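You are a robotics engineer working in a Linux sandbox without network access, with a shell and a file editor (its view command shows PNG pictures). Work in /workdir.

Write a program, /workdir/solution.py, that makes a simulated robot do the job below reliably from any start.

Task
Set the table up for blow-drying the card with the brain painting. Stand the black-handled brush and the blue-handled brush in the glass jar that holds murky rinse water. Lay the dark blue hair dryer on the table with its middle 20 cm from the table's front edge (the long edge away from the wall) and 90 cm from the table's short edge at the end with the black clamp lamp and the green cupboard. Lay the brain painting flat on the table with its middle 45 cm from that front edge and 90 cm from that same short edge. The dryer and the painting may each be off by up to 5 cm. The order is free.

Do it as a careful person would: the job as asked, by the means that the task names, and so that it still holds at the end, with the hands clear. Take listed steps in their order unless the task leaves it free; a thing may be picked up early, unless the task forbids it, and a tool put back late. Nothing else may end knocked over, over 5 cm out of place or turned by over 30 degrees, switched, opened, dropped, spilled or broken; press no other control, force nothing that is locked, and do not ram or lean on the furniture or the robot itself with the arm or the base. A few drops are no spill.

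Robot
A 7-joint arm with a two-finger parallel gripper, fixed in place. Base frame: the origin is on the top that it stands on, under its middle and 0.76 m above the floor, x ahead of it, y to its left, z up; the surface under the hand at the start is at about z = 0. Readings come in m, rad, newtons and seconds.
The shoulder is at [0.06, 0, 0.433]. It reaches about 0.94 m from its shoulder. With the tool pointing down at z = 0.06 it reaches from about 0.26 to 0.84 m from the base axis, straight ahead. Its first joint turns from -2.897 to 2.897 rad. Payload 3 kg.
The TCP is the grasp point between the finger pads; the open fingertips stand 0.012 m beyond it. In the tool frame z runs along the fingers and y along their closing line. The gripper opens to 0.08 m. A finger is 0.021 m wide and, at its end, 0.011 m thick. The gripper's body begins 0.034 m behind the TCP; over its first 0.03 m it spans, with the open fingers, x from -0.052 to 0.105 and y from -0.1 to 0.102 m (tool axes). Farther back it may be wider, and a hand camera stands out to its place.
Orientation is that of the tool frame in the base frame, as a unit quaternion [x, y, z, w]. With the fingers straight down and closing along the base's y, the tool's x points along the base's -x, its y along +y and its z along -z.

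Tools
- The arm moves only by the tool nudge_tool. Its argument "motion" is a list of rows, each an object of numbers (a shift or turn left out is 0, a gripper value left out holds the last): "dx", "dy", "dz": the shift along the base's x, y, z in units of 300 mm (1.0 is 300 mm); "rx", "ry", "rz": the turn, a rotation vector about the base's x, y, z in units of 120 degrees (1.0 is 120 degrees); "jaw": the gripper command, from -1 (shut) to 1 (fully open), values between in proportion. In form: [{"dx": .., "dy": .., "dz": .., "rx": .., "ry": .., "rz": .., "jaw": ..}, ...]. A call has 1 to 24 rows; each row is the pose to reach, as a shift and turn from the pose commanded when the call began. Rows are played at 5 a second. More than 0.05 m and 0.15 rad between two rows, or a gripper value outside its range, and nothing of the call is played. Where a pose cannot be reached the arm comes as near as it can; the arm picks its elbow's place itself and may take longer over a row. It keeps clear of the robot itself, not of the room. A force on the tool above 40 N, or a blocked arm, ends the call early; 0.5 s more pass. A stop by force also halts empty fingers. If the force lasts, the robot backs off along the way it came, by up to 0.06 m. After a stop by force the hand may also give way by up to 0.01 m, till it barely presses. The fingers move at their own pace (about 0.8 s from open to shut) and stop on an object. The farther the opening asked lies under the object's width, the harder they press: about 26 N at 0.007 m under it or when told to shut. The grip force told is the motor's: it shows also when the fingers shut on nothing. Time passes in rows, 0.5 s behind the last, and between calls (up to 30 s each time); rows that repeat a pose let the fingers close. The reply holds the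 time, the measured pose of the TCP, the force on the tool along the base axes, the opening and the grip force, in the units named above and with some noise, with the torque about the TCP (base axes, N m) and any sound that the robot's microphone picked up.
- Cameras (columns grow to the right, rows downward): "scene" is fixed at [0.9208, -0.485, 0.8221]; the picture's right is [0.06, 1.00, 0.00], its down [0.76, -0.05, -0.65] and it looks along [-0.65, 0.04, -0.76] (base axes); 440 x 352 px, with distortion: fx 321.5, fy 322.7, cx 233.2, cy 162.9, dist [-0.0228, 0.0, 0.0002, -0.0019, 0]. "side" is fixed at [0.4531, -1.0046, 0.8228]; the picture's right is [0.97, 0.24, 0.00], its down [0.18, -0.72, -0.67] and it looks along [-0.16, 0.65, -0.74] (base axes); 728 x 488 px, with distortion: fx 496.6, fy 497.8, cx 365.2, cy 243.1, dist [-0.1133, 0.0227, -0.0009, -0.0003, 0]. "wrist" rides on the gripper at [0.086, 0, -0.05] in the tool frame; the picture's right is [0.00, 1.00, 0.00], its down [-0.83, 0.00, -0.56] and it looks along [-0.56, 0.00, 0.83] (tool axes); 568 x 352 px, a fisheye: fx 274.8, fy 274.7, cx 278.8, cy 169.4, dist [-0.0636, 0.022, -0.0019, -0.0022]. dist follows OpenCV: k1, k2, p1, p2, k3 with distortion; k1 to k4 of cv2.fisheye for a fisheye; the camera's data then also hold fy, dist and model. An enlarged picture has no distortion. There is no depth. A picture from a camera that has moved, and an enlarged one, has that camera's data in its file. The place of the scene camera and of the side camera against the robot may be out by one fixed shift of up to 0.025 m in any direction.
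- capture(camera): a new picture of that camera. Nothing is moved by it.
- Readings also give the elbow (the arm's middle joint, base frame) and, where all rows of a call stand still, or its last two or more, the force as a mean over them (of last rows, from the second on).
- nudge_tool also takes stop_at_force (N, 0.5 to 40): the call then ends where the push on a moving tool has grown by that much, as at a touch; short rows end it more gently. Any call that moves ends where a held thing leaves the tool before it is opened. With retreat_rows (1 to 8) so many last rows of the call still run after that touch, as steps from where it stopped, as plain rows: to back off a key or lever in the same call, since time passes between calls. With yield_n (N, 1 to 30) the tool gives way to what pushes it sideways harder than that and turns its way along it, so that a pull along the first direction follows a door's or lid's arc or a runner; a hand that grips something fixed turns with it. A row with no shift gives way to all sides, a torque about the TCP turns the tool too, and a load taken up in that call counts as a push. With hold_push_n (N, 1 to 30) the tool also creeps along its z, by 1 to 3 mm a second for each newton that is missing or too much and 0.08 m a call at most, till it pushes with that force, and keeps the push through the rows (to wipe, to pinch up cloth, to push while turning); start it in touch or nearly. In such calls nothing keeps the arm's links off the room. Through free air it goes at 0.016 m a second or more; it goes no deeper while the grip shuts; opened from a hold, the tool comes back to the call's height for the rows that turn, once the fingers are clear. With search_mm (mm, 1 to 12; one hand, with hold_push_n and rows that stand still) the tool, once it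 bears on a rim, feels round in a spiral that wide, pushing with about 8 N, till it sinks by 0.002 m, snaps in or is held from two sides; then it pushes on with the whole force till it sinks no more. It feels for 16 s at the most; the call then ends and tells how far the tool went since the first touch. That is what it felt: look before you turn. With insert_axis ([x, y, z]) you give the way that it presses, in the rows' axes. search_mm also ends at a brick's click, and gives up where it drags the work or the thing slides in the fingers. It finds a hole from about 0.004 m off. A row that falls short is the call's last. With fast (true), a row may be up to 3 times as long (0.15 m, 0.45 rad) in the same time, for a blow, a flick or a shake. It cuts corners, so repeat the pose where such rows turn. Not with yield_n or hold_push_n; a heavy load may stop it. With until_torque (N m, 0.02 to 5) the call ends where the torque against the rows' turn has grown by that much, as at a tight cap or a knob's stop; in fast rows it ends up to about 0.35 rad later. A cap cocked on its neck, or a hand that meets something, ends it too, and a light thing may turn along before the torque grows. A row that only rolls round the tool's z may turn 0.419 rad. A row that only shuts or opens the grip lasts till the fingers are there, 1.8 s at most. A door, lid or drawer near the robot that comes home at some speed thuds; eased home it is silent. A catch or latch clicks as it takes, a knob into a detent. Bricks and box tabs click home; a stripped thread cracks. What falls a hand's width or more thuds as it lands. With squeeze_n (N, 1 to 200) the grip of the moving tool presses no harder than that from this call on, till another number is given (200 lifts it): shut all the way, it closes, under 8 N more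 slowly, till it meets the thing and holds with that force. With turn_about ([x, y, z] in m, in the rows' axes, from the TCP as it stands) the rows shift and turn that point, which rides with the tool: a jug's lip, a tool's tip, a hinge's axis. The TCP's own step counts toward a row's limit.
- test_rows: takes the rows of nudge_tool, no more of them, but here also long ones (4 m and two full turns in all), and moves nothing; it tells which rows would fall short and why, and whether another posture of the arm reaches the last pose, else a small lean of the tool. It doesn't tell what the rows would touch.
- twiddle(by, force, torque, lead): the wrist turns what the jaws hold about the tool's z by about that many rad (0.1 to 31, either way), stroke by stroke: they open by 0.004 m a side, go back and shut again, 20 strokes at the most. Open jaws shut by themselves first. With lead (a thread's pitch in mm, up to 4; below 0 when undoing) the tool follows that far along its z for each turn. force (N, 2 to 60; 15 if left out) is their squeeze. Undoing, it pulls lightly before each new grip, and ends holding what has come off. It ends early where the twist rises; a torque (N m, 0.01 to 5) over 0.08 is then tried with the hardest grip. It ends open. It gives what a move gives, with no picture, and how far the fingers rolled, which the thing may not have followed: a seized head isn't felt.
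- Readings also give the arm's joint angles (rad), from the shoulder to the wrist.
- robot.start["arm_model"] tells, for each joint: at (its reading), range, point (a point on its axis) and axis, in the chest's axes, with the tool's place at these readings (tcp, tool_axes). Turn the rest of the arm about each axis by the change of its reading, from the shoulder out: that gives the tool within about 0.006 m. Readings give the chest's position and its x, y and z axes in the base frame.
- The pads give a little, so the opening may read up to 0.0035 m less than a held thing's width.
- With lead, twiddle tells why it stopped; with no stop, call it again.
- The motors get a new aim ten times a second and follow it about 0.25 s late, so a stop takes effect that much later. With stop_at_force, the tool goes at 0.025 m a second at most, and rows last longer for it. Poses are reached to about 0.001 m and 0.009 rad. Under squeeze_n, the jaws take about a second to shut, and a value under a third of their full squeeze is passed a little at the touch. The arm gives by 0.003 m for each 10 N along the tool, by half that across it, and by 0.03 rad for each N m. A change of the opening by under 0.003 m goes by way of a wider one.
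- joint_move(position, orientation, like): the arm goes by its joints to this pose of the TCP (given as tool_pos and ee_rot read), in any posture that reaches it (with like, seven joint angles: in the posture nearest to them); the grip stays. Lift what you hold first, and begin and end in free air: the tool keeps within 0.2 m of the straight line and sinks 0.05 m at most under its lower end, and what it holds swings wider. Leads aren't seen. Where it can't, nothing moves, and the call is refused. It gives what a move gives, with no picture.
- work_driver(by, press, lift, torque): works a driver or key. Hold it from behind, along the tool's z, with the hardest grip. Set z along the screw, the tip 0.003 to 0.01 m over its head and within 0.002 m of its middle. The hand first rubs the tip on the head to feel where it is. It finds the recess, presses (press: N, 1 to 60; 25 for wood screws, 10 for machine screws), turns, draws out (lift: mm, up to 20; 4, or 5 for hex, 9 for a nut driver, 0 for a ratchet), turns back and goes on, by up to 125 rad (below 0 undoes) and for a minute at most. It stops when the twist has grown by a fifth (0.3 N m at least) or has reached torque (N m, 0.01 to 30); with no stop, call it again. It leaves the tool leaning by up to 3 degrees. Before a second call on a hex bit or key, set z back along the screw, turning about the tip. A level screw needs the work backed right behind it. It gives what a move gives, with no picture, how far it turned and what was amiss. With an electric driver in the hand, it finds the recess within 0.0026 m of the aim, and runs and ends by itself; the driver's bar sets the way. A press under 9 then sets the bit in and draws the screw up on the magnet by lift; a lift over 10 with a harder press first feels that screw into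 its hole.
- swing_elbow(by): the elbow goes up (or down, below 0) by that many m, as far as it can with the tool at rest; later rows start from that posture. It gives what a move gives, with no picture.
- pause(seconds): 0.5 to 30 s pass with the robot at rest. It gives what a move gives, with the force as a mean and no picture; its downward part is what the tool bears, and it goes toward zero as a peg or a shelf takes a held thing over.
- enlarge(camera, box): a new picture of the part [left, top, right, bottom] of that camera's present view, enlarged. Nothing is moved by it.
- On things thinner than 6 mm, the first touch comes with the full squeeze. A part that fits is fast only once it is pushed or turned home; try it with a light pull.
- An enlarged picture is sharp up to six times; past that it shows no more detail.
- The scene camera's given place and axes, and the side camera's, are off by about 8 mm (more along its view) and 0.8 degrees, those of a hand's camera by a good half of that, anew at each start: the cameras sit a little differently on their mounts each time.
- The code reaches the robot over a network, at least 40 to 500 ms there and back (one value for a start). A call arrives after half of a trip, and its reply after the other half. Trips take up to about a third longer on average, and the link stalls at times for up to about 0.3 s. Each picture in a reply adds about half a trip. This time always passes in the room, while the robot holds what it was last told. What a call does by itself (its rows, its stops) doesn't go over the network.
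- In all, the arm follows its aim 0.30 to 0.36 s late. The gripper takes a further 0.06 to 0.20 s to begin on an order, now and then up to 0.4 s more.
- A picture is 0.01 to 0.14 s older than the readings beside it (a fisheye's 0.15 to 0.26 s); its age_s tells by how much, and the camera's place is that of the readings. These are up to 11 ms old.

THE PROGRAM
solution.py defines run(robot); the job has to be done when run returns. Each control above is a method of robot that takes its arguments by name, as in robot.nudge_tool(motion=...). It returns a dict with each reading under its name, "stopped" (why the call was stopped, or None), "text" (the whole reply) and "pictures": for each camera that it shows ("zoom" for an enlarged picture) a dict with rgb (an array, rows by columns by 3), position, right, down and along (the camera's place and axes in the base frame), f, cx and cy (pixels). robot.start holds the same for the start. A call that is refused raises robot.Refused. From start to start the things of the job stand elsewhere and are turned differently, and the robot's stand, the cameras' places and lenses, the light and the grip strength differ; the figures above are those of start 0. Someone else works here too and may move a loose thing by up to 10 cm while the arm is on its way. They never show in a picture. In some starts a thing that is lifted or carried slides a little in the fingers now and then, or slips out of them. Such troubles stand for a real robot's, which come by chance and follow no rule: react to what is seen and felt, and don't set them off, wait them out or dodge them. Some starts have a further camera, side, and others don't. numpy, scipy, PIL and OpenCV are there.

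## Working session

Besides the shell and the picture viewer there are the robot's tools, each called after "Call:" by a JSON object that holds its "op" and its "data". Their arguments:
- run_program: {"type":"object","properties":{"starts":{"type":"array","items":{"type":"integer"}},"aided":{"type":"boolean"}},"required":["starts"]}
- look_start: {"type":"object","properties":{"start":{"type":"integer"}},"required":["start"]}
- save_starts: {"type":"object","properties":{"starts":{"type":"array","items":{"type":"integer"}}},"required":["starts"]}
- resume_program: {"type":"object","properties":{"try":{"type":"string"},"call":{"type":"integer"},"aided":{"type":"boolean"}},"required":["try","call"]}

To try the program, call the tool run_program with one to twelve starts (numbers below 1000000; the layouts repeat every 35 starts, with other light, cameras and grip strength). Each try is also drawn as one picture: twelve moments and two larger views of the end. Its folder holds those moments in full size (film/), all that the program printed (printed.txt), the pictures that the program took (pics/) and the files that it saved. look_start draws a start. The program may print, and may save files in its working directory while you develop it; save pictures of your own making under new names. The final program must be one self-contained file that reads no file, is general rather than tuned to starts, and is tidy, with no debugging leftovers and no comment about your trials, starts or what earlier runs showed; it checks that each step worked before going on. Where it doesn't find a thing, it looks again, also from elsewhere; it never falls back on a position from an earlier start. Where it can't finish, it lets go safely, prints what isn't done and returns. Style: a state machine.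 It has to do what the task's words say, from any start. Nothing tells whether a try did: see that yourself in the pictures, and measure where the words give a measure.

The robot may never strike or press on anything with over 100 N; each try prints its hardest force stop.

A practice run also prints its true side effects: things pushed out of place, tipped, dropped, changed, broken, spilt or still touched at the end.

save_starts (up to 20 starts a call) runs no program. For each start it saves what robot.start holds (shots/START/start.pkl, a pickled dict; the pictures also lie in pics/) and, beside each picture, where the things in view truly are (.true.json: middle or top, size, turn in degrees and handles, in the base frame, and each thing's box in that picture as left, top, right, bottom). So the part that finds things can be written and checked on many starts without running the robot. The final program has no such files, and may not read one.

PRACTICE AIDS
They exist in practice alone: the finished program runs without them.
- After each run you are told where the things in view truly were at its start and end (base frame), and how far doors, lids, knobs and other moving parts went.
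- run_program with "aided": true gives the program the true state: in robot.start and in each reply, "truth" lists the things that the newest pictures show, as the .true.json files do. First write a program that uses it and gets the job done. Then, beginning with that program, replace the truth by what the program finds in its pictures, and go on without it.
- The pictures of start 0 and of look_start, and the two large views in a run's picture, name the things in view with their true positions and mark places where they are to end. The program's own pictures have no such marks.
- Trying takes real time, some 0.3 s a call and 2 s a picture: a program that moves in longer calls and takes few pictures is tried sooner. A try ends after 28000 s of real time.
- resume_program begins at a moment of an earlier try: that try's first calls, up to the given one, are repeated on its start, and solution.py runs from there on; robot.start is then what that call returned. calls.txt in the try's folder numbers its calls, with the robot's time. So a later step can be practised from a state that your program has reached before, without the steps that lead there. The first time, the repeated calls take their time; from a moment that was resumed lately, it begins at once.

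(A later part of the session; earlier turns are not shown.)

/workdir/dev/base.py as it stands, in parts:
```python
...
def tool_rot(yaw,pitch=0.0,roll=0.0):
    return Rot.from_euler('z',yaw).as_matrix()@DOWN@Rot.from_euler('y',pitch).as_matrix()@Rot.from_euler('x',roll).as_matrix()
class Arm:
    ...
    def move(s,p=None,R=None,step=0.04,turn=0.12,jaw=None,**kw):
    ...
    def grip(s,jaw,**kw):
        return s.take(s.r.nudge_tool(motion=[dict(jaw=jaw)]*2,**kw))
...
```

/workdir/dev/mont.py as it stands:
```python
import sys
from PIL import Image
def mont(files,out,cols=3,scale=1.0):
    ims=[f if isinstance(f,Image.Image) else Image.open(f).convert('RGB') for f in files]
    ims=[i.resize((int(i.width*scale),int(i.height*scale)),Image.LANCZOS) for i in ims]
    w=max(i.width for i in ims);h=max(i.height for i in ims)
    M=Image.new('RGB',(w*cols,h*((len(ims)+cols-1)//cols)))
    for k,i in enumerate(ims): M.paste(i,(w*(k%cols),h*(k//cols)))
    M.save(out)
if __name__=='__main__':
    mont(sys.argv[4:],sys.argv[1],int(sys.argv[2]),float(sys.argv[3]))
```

View /tmp/a.png

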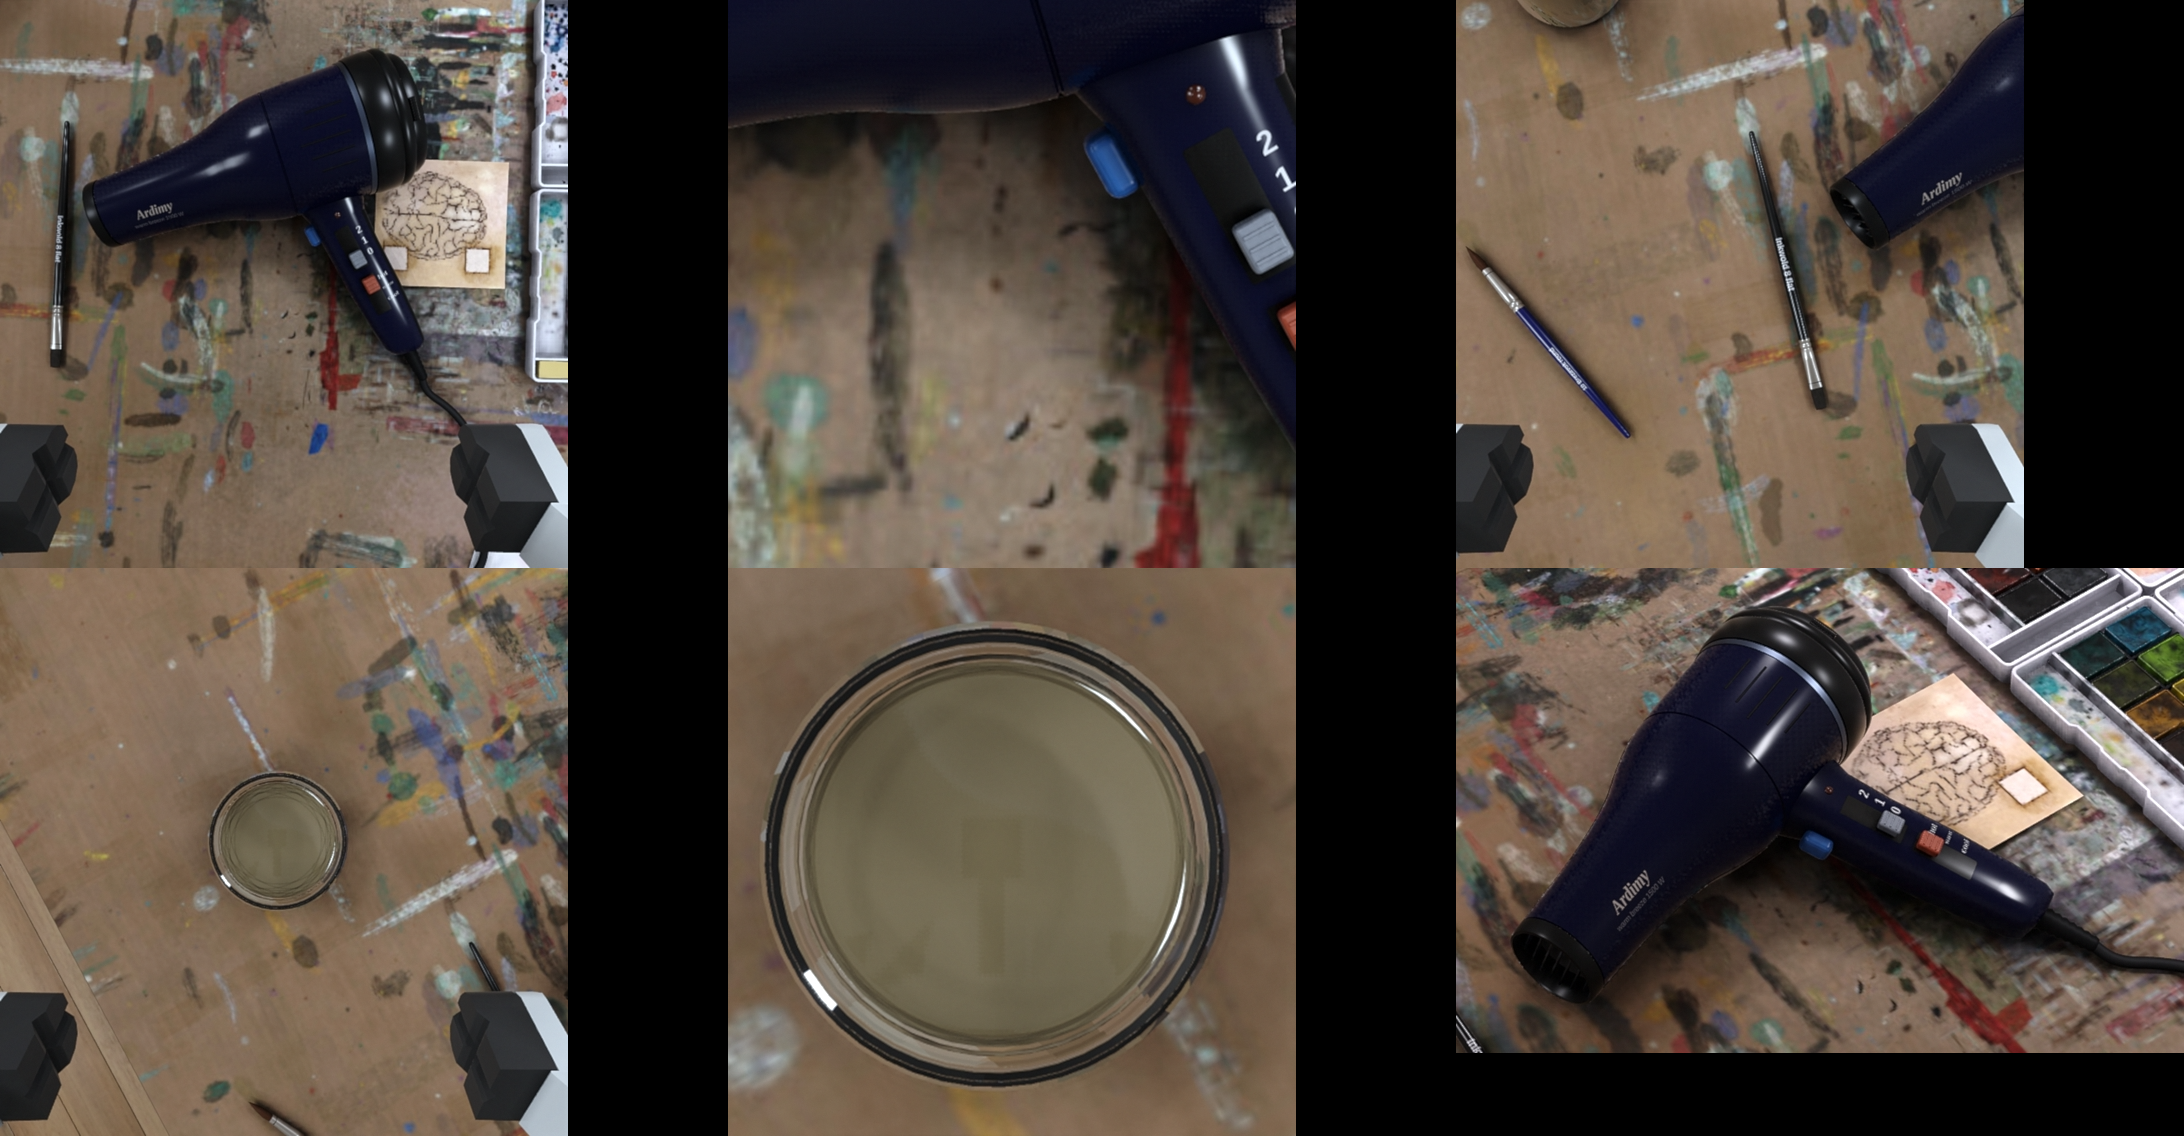

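```bash
cd /workdir; cat > dev/vis.py <<'E'
import numpy as np, cv2, json
from PIL import Image
def load(path):
    c=json.load(open(path.replace('.png','.json')))
    c={k:(np.array(v) if isinstance(v,list) else v) for k,v in c.items()}
    c['rgb']=np.array(Image.open(path).convert('RGB'))
    return c
def project(c,P):
    P=np.asarray(P,float)-c['position']
    x,y,z=P@c['right'],P@c['down'],P@c['along']
    d=c.get('dist'); m=c.get('model')
    if m=='fisheye':
        r=np.hypot(x,y); t=np.arctan2(r,z); t2=t*t
        s=t*(1+t2*(d[0]+t2*(d[1]+t2*(d[2]+t2*d[3]))))/np.maximum(r,1e-9)
        a,b=x*s,y*s; ok=t<1.15
    else:
        ok=z>0.01; z=np.maximum(z,0.01); a,b=x/z,y/z
        if d is not None:
            r2=a*a+b*b; ok&=r2<1.5; k=1+r2*(d[0]+r2*(d[1]+r2*d[4]))
            a,b=a*k+2*d[2]*a*b+d[3]*(r2+2*a*a),b*k+d[2]*(r2+2*b*b)+2*d[3]*a*b
    u=c['cx']+c['f']*a; v=c['cy']+c.get('fy',c['f'])*b
    return np.where(ok,u,-1e4),np.where(ok,v,-1e4)
def ortho(c,centre,yaw,w,h,res,z=0):
    xs=(np.arange(int(w/res))+0.5)*res-w/2; ys=h/2-(np.arange(int(h/res))+0.5)*res
    X,Y=np.meshgrid(xs,ys); ca,sa=np.cos(yaw),np.sin(yaw)
    P=np.stack([centre[0]+ca*X-sa*Y,centre[1]+sa*X+ca*Y,np.full_like(X,z)],-1)
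    u,v=project(c,P)
    return cv2.remap(c['rgb'],u.astype('f4'),v.astype('f4'),cv2.INTER_LINEAR)
def grid(im,w,h,res,step=0.02):
    im=im.copy()
    for k in range(-50,51):
        x=int((k*step+w/2)/res); y=int((h/2-k*step)/res)
        ov=im.copy()
        cv2.line(ov,(x,0),(x,im.shape[0]),(0,255,0),1); cv2.line(ov,(0,y),(im.shape[1],y),(0,255,0),1)
        im=cv2.addWeighted(ov,0.4,im,0.6,0)
        cv2.putText(im,str(int(round(k*step*1000))),(x+2,12),0,0.4,(255,255,0)); cv2.putText(im,str(int(round(k*step*1000))),(2,y-2),0,0.4,(255,255,0))
    return im
E
cd dev; python3 - <<'E'
from vis import *
from mont import mont
c=load('../runs/003_start0/pics/005_zoom.png')
a=grid((255*(ortho(c,[0.492,-0.438],np.radians(66),0.3,0.3,0.0003,0.043)/255)**0.6).astype('u1'),0.3,0.3,0.0003)
c=load('../runs/003_start0/pics/009_zoom.png')
b=grid(ortho(c,[0.368,-0.552],np.radians(-45),0.24,0.06,0.00025,0.004),0.24,0.06,0.00025,0.01)
d=grid(ortho(c,[0.255,-0.674],np.radians(161),0.24,0.06,0.00025,0.004),0.24,0.06,0.00025,0.01)
c=load('../runs/003_start0/pics/015_zoom.png')
e=grid(ortho(c,[0.14,-0.453],0,0.24,0.12,0.00025,0.105),0.24,0.12,0.00025,0.01)
mont([Image.fromarray(a),Image.fromarray(np.vstack([b,d,e]))],'/tmp/a.png',2)
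E
```

```text
(no output)
```

View /tmp/a.png

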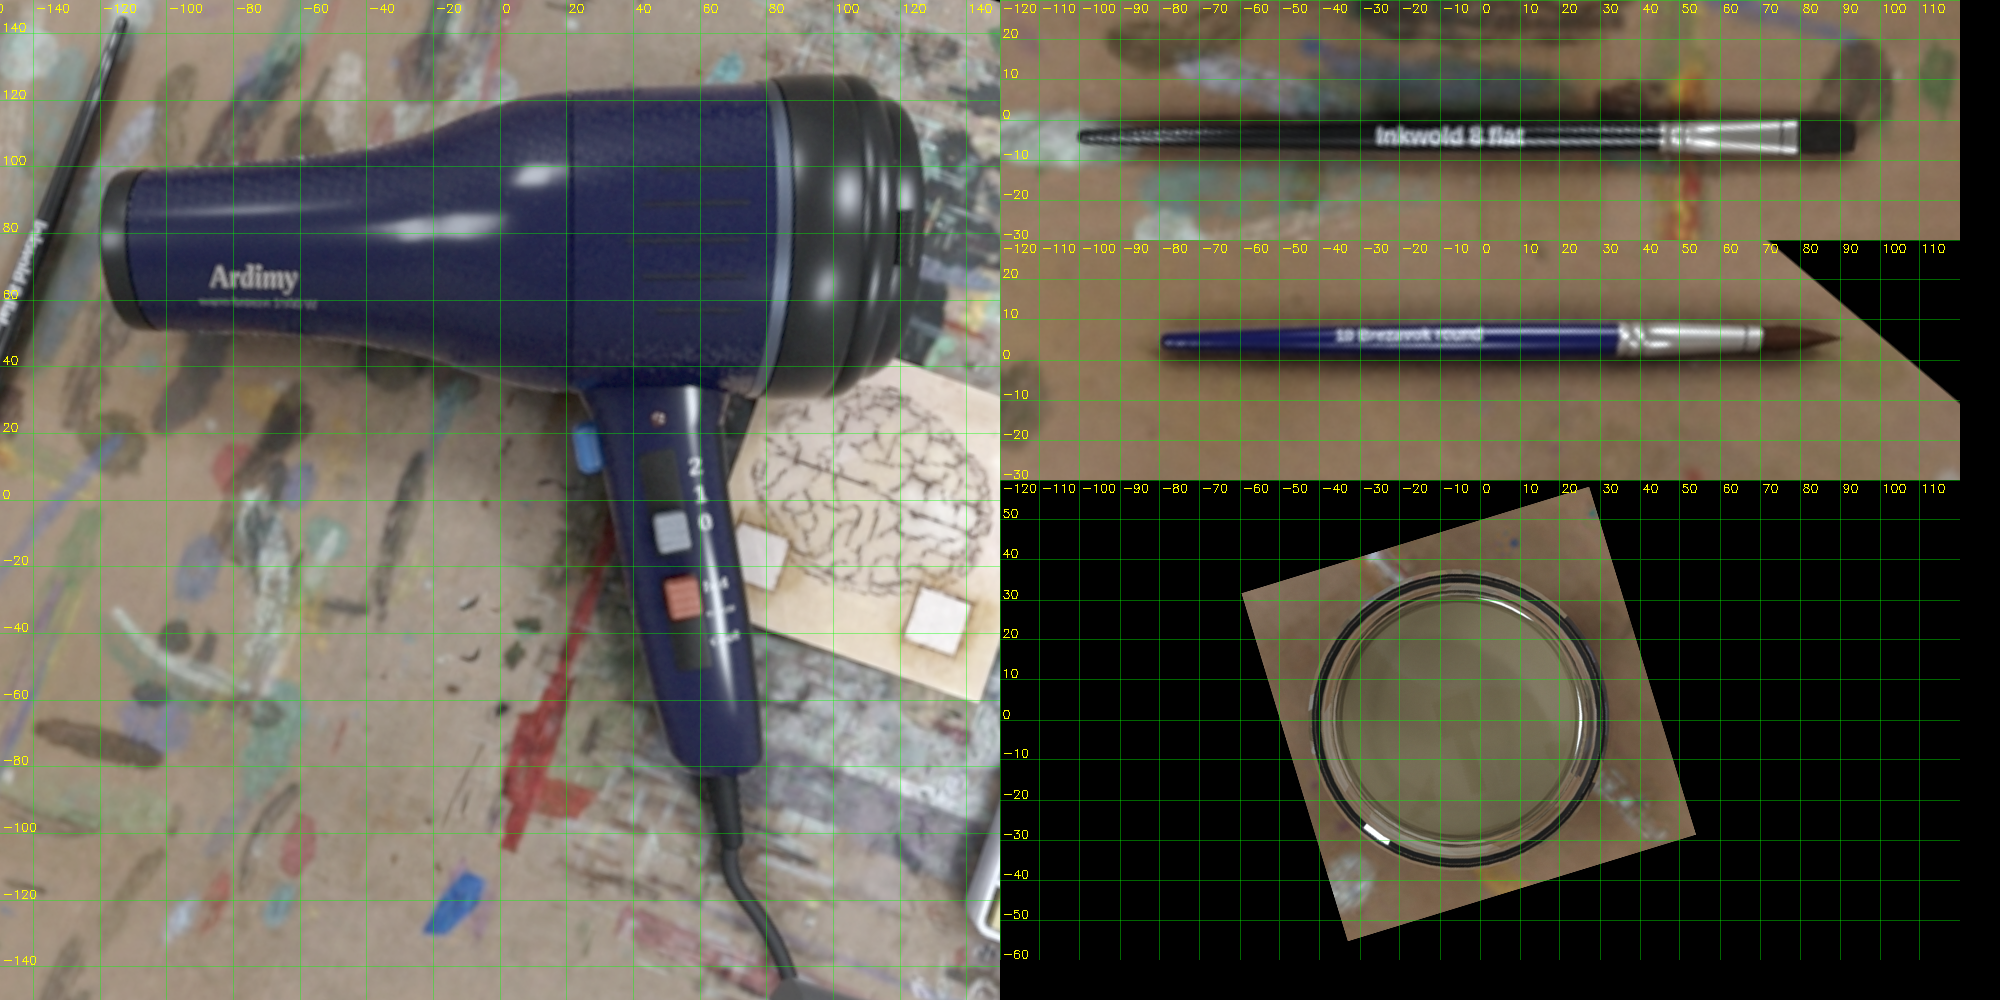

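```bash
cd /workdir; cat >> dev/base.py <<'E'
def T(rep,name):
    for t in rep.get('truth',[]):
        if t['name']==name: return t
def brief(r):
    return ' '.join(f"{k}={r.get(k)}" for k in ['clock','stopped','tool_pos','force','wrist_torque','opening','grasp_force'])+' '+' | '.join(l for l in r['text'].split('\n') if l.split(':')[0] not in ['clock','tool_pos','ee_rot','force','wrist_torque','opening','grasp_force','joint angles','elbow',"joints allow a turn about the tool's z of",'chest position','chest axes'])
def zoom_at(robot,cam,P,rad):
    import vis
    c=robot.start['pictures'][cam]
    u,v=vis.project(c,np.array(P)); s=c['f']*rad/np.linalg.norm(np.array(P)-c['position'])
    h,w=c['rgb'].shape[:2]
    return robot.enlarge(camera=cam,box=[int(max(0,u-s)),int(max(0,v-s)),int(min(w,u+s)),int(min(h,v+s))])
E
cat > solution.py <<'E'
import sys; sys.path.insert(0,'/workdir/dev')
from base import *
def run(robot):
    a=Arm(robot)
    d=T(robot.start,'hair dryer'); y=np.radians(d['yaw']); c=np.array(d['centre'][:2]+[0])
    ex=np.array([np.cos(y),np.sin(y),0]); ey=np.array([-np.sin(y),np.cos(y),0])
    def show(tag):
        r=robot.pause(seconds=1); print(tag,brief(r))
        for cam in ['side','scene']: z=zoom_at(robot,cam,a.p,0.2)
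        print('   ',T(z,'hair dryer'))
    g=c+ex*-0.03+ey*0.072
    R=tool_rot(y)
    print(brief(a.move(g+Z*0.25,R)))
    show('free')
    print(brief(a.move(g+Z*0.12,R)))
    robot.capture(camera='wrist')
    print(brief(a.move(g+Z*0.042,R,step=0.01,stop_at_force=5)))
    show('down')
    print(brief(a.grip(-1)))
    show('shut')
    print(brief(a.move(g+Z*0.06,R,step=0.01)))
    show('up1')
    print(brief(a.move(g+Z*0.16,R,step=0.01)))
    show('up2')
    robot.capture(camera='wrist')
    print(brief(a.move(g+Z*0.042,R,step=0.01,stop_at_force=10)))
    show('down')
    a.grip(1)
    a.move(g+Z*0.2,R)
    show('end')
E
```

```text
(no output)
```

Call:
{"op": "run_program", "data": {"starts": [0], "aided": true}}

```text
start 0: the program ran to its end; ended at 42 s after 32 calls; force stops 0; side effects: none; picture: runs/004_start0/film.png
truly, at the start (base frame, m): flat brush middle [0.368, -0.552, 0.004], turned -45.0 degrees; rinse water jar middle [0.14, -0.453, 0.053], turned -116.0 degrees; round brush middle [0.255, -0.674, 0.004], turned 161.0 degrees; hair dryer middle [0.492, -0.438, 0.046], turned 66.0 degrees; work table front strip top [0.265, -0.654, 0.0], turned -45.0 degrees; brain painting middle [0.553, -0.32, 0.001]; paint-stained table middle top [0.438, -0.368, 0.0], turned -45.0 degrees
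truly, at the end (base frame, m): flat brush middle [0.368, -0.552, 0.004], turned -45.0 degrees; rinse water jar middle [0.14, -0.453, 0.053], turned -116.0 degrees; round brush middle [0.255, -0.674, 0.004], turned 161.0 degrees; hair dryer middle [0.493, -0.436, 0.046], turned 67.0 degrees; work table front strip top [0.265, -0.654, 0.0], turned -45.0 degrees; brain painting middle [0.553, -0.32, 0.001]; cool shot button middle [0.494, -0.402, 0.031], slid to -0.0 (shut 0.0, open 0.004); dryer speed switch middle [0.526, -0.391, 0.045], slid to -0.0 (shut 0.0, open 0.016); dryer filter lid middle [0.472, -0.305, 0.047], turned to -0.0 degrees (shut 0.0, open 110.0); dryer heat switch middle [0.546, -0.395, 0.041], slid to 0.016 (shut 0.0, open 0.016); viridian paint pan middle [0.623, -0.228, 0.008], turned -43.0 degrees; olive green paint pan middle [0.641, -0.245, 0.008], turned -43.0 degrees; lamp black paint pan middle [0.588, -0.195, 0.008], turned -43.0 degrees; yellow ochre paint pan middle [0.659, -0.262, 0.008], turned -43.0 degrees; burnt sienna paint pan middle [0.57, -0.178, 0.008], turned -43.0 degrees; paint box with a sponge middle [0.668, -0.265, 0.009], turned -43.0 degrees
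truly, parts that move: cool shot button slides from 0 (shut) to 4 (open) mm: -0 at the start, -0 to -0 on the way, -0 at the end; dryer speed switch slides from 0 (shut) to 16 (open) mm: -0 at the start, -0 to -0 on the way, -0 at the end; dryer filter lid turns from 0 (shut) to 110 (open) degrees: -0 at the start, -0 to -0 on the way, -0 at the end; dryer heat switch slides from 0 (shut) to 16 (open) mm: 16 at the start, 16 to 16 on the way, 16 at the end
ce=[-0.5, 0.1, 2.4] wrist_torque=[0.05, 0.01, 0.01] opening=0.0628 grasp_force=25.8 mean force: [-0.36, -0.39, 2.78]
    {'name': 'hair dryer', 'centre': [0.492, -0.438, 0.046], 'size': [0.217, 0.234, 0.092], 'yaw': 67.0, 'tilt': 0, 'foot_top_z': [0.0, 0.092], 'handles': [[0.546, -0.393, 0.023]]}
clock=20.4 stopped=None tool_pos=[0.4128, -0.436, 0.0588] force=[0.1, 0.2, -2.6] wrist_torque=[-0.02, 0.07, 0.0] opening=0.0627 grasp_force=25.5 
up1 clock=22.1 stopped=None tool_pos=[0.4129, -0.4359, 0.0591] force=[0.5, 1.2, -3.0] wrist_torque=[-0.05, 0.1, 0.05] opening=0.0627 grasp_force=25.5 mean force: [0.15, 0.33, -3.18]
    {'name': 'hair dryer', 'centre': [0.491, -0.437, 0.057], 'size': [0.217, 0.234, 0.092], 'yaw': 66.0, 'tilt': 7, 'foot_top_z': [-0.002, 0.116], 'handles': [[0.544, -0.396, 0.027]]}
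clock=25.8 stopped=None tool_pos=[0.4144, -0.4358, 0.1602] force=[-0.2, 0.1, -4.7] wrist_torque=[-0.23, 0.21, 0.01] opening=0.0625 grasp_force=24.8 
up2 clock=27.5 stopped=None tool_pos=[0.4145, -0.436, 0.1601] force=[-0.8, 0.5, -4.4] wrist_torque=[-0.21, 0.2, 0.02] opening=0.0625 grasp_force=25.0 mean force: [-0.07, 0.2, -4.69]
    {'name': 'hair dryer', 'centre': [0.493, -0.436, 0.153], 'size': [0.217, 0.234, 0.092], 'yaw': 66.0, 'tilt': 20, 'foot_top_z': [0.072, 0.234], 'handles': [[0.542, -0.403, 0.11]]}
clock=34.4 stopped=stopped in row 12: the force on the tool changed by as much as was asked; the commanded pose now lies on the row's line, as far along as the tool got tool_pos=[0.4138, -0.4368, 0.0452] force=[-1.2, -0.7, 1.2] wrist_torque=[0.01, 0.08, -0.03] opening=0.0625 grasp_force=25.3 stopped in row 12: the force on the tool changed by as much as was asked; the commanded pose now lies on the row's line, as far along as the tool got
down clock=36.1 stopped=None tool_pos=[0.4138, -0.4367, 0.0454] force=[-0.4, 0.7, 0.9] wrist_torque=[0.02, 0.03, -0.04] opening=0.0625 grasp_force=24.6 mean force: [-0.19, -0.21, 0.79]
    {'name': 'hair dryer', 'centre': [0.492, -0.436, 0.047], 'size': [0.217, 0.234, 0.092], 'yaw': 67.0, 'tilt': 1, 'foot_top_z': [-0.002, 0.095], 'handles': [[0.546, -0.391, 0.024]]}
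end clock=41.6 stopped=None tool_pos=[0.4145, -0.4353, 0.2005] force=[0.0, 1.3, -0.5] wrist_torque=[0.0, -0.03, -0.01] opening=0.0799 grasp_force=0.1 mean force: [-0.01, 0.02, -0.04]
    {'name': 'hair dryer', 'centre': [0.493, -0.436, 0.046], 'size': [0.217, 0.234, 0.092], 'yaw': 67.0, 'tilt': 0, 'foot_top_z': [0.0, 0.092], 'handles': [[0.546, -0.391, 0.023]]}
```

```bash
cd /workdir/runs/004_start0; cut -c1-250 printed.txt | head -12; cd pics; ls *.png; python3 /workdir/dev/mont.py /tmp/a.png 4 0.7 $(ls *zoom.png | head -10) 0[0-9][1-9]_wrist.png
```

```text
clock=3.2 stopped=None tool_pos=[0.4127, -0.4346, 0.2493] force=[-0.5, 0.1, -0.1] wrist_torque=[0.01, 0.02, 0.05] opening=0.0799 grasp_force=0.0 
free clock=4.9 stopped=None tool_pos=[0.4123, -0.4349, 0.2491] force=[0.1, -0.2, 0.6] wrist_torque=[-0.01, -0.06, -0.01] opening=0.0799 grasp_force=0.1 mean force: [-0.11, -0.18, -0.15]
    {'name': 'hair dryer', 'centre': [0.492, -0.438, 0.046], 'size': [0.217, 0.234, 0.092], 'yaw': 66.0, 'tilt': 0, 'foot_top_z': [0.0, 0.092], 'handles': [[0.546, -0.393, 0.023]]}
clock=7.5 stopped=None tool_pos=[0.4158, -0.4367, 0.1206] force=[0.6, 0.3, 0.4] wrist_torque=[-0.02, 0.0, 0.01] opening=0.0799 grasp_force=0.1 
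clock=12.0 stopped=stopped in row 8: the force on the tool changed by as much as was asked; the commanded pose now lies on the row's line, as far along as the tool got tool_pos=[0.4141, -0.4368, 0.0458] force=[-0.8, 1.2, 0.9] wrist_torque=[0.02, -0.0
down clock=13.8 stopped=None tool_pos=[0.4141, -0.4371, 0.0458] force=[0.4, 0.2, 3.6] wrist_torque=[0.07, -0.04, -0.01] opening=0.0799 grasp_force=0.1 mean force: [-0.57, -0.16, 2.02]
    {'name': 'hair dryer', 'centre': [0.492, -0.438, 0.046], 'size': [0.217, 0.234, 0.092], 'yaw': 66.0, 'tilt': 0, 'foot_top_z': [0.0, 0.092], 'handles': [[0.546, -0.393, 0.023]]}
clock=16.7 stopped=None tool_pos=[0.4143, -0.4373, 0.0456] force=[-0.2, -0.1, 3.0] wrist_torque=[0.05, 0.02, 0.03] opening=0.0628 grasp_force=26.0 mean force: [-0.27, -0.3, 2.75]
shut clock=18.4 stopped=None tool_pos=[0.4143, -0.4373, 0.0456] force=[-0.5, 0.1, 2.4] wrist_torque=[0.05, 0.01, 0.01] opening=0.0628 grasp_force=25.8 mean force: [-0.36, -0.39, 2.78]
    {'name': 'hair dryer', 'centre': [0.492, -0.438, 0.046], 'size': [0.217, 0.234, 0.092], 'yaw': 67.0, 'tilt': 0, 'foot_top_z': [0.0, 0.092], 'handles': [[0.546, -0.393, 0.023]]}
clock=20.4 stopped=None tool_pos=[0.4128, -0.436, 0.0588] force=[0.1, 0.2, -2.6] wrist_torque=[-0.02, 0.07, 0.0] opening=0.0627 grasp_force=25.5 
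up1 clock=22.1 stopped=None tool_pos=[0.4129, -0.4359, 0.0591] force=[0.5, 1.2, -3.0] wrist_torque=[-0.05, 0.1, 0.05] opening=0.0627 grasp_force=25.5 mean force: [0.15, 0.33, -3.18]
000_scene.png
000_side.png
000_wrist.png
003_zoom.png
005_zoom.png
007_wrist.png
011_zoom.png
012_zoom.png
016_zoom.png
017_zoom.png
020_zoom.png
021_zoom.png
025_zoom.png
026_zoom.png
027_wrist.png
031_zoom.png
032_zoom.png
037_zoom.png
038_zoom.png
```

View /tmp/a.png

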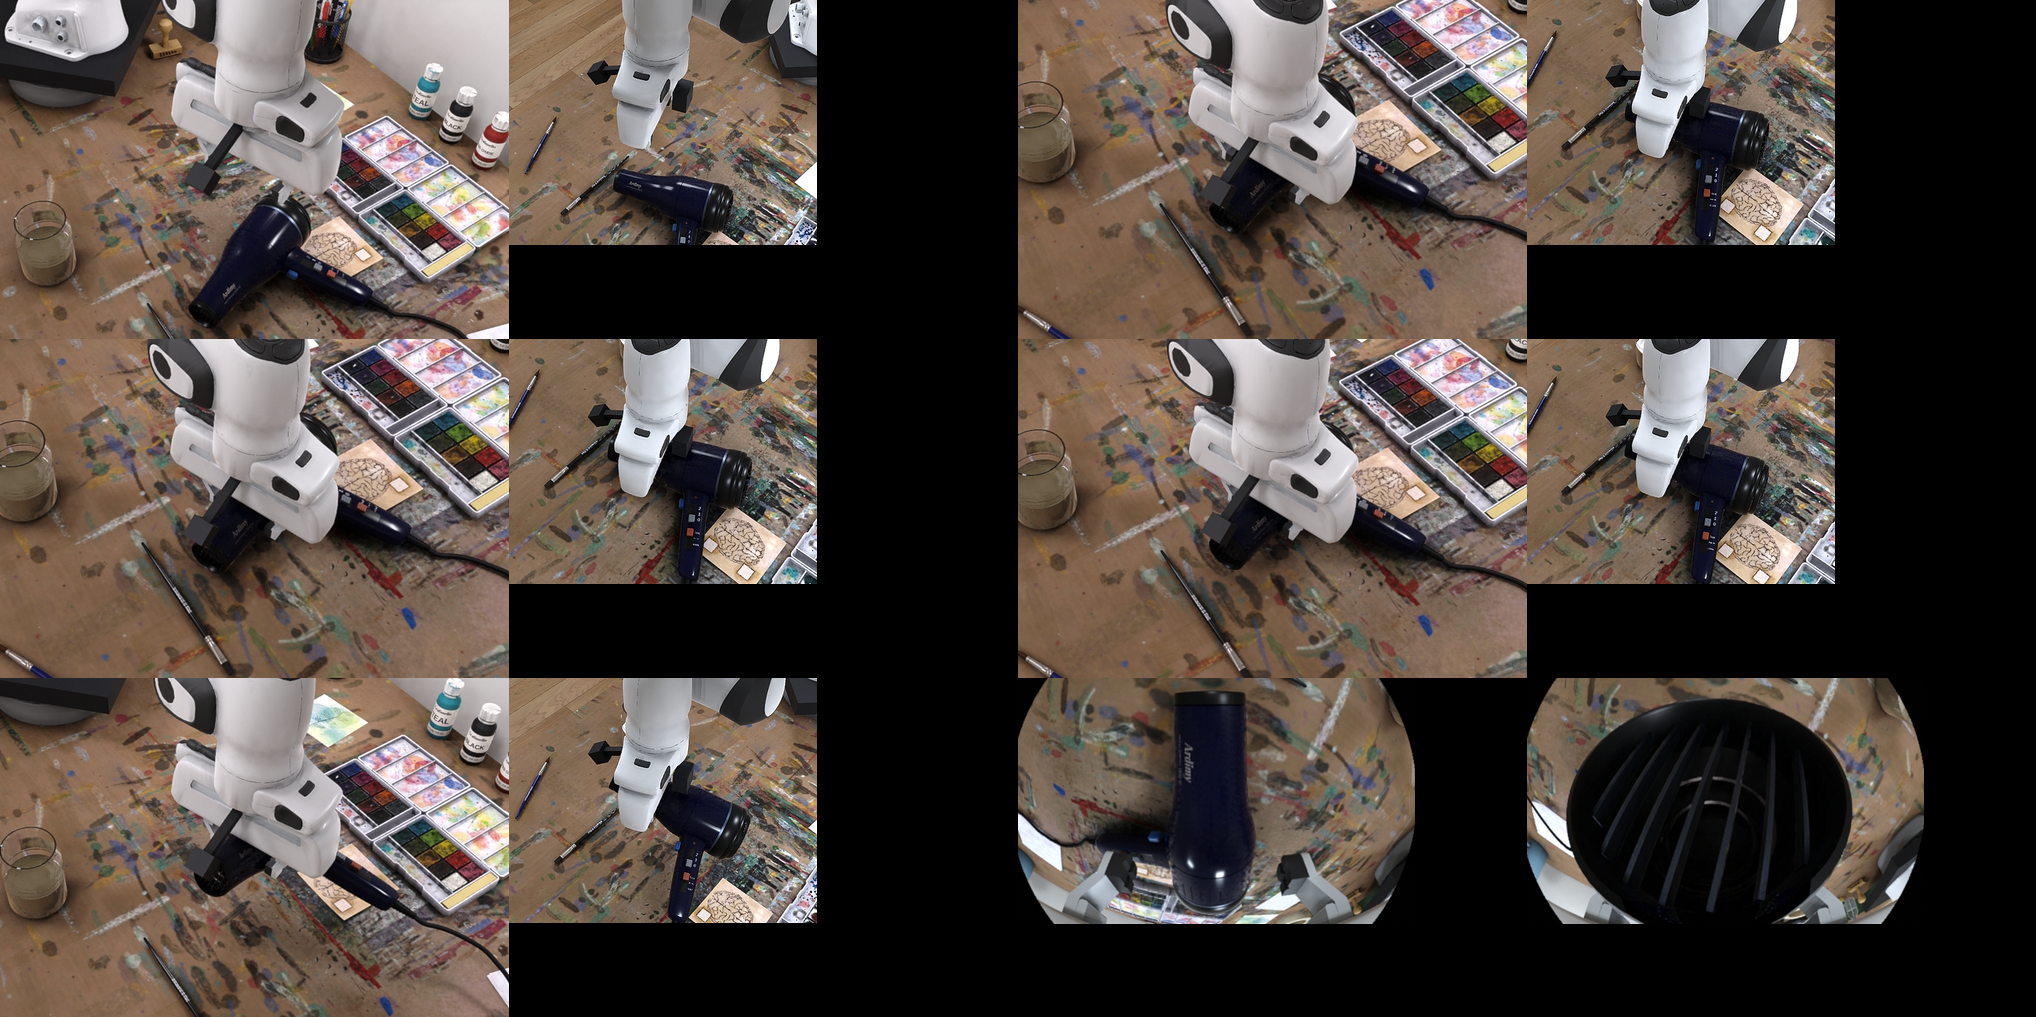

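```bash
cd /workdir/dev; cat >> vis.py <<'E'
import glob,pickle
def start(s):
    return pickle.load(open(f'/workdir/shots/{s}/start.pkl','rb'))
def things(s):
    T={}
    for f in glob.glob(f'/workdir/shots/{s%35}/pics/*.true.json'):
        for t in json.load(open(f))['things']: T[t['name']]=t
    return T
def frame(s):
    st=things(s)['work table front strip']
    a=np.radians(st['yaw']);u=np.array([np.cos(a),np.sin(a)]);v=np.array([-u[1],u[0]])
    return np.array(st['top'][:2])-0.80*u-0.125*v,a,u,v
E
python3 - <<'E'
from vis import *
from mont import mont
ims=[]
for s,cam,z in [(38,'side',0),(38,'side',0.425),(9,'side',0.425),(9,'side',0)]:
    c=start(s)['pictures'][cam]; o,a,u,v=frame(s)
    ims.append(Image.fromarray(grid(ortho(c,o+0.8*u+0.5*v,a,1.8,1.2,0.0018,z),1.8,1.2,0.0018,0.1)))
mont(ims,'/tmp/a.png',2)
for s in range(40):
    o,a,u,v=frame(s); p=np.array(start(s)['tool_pos']); print(s,np.round([(p[:2]-o)@u,(p[:2]-o)@v,p[2]],2),end='; ')
print(things(13)['hair dryer'],things(9)['hair dryer'])
E
```

```text
0 [0.47 0.04 0.34]; 1 [0.62 0.52 0.43]; 2 [0.74 0.5  0.32]; 3 [0.55 0.19 0.35]; 4 [0.68 0.37 0.42]; 5 [0.62 0.3  0.32]; 6 [0.66 0.26 0.36]; 7 [0.62 0.51 0.37]; 8 [0.62 0.52 0.35]; 9 [ 0.49 -0.04  0.36]; 10 [0.61 0.48 0.38]; 11 [0.68 0.25 0.37]; 12 [0.57 0.5  0.36]; 13 [0.62 0.51 0.39]; 14 [0.57 0.32 0.42]; 15 [0.52 0.15 0.32]; 16 [0.77 0.08 0.38]; 17 [0.72 0.76 0.39]; 18 [0.7  0.79 0.35]; 19 [0.84 0.33 0.41]; 20 [0.69 0.8  0.38]; 21 [0.74 0.64 0.37]; 22 [0.57 0.05 0.37]; 23 [0.52 0.29 0.36]; 24 [0.6  0.41 0.41]; 25 [0.5  0.04 0.36]; 26 [0.73 0.25 0.41]; 27 [0.59 0.37 0.41]; 28 [0.76 0.69 0.4 ]; 29 [0.41 0.08 0.41]; 30 [0.59 0.49 0.36]; 31 [0.74 0.71 0.35]; 32 [0.52 0.12 0.36]; 33 [0.7  0.79 0.4 ]; 34 [0.61 0.43 0.39]; 35 [0.54 0.28 0.34]; 36 [0.66 0.63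 0.35]; 37 [0.83 0.13 0.37]; 38 [0.64 0.66 0.4 ]; 39 [0.63 0.38 0.32]; {'name': 'hair dryer', 'centre': [0.532, -0.442, 0.071], 'size': [0.217, 0.234, 0.092], 'yaw': 123.0, 'tilt': 21, 'foot_top_z': [-0.014, 0.156], 'handles': [[0.53, -0.369, 0.061]], 'box': [291, 119, 365, 179]} {'name': 'hair dryer', 'centre': [0.588, -0.481, 0.051], 'size': [0.217, 0.234, 0.092], 'yaw': 100.0, 'tilt': 4, 'foot_top_z': [-0.003, 0.106], 'handles': [[0.609, -0.414, 0.03]], 'box': [257, 209, 374, 304]}
```

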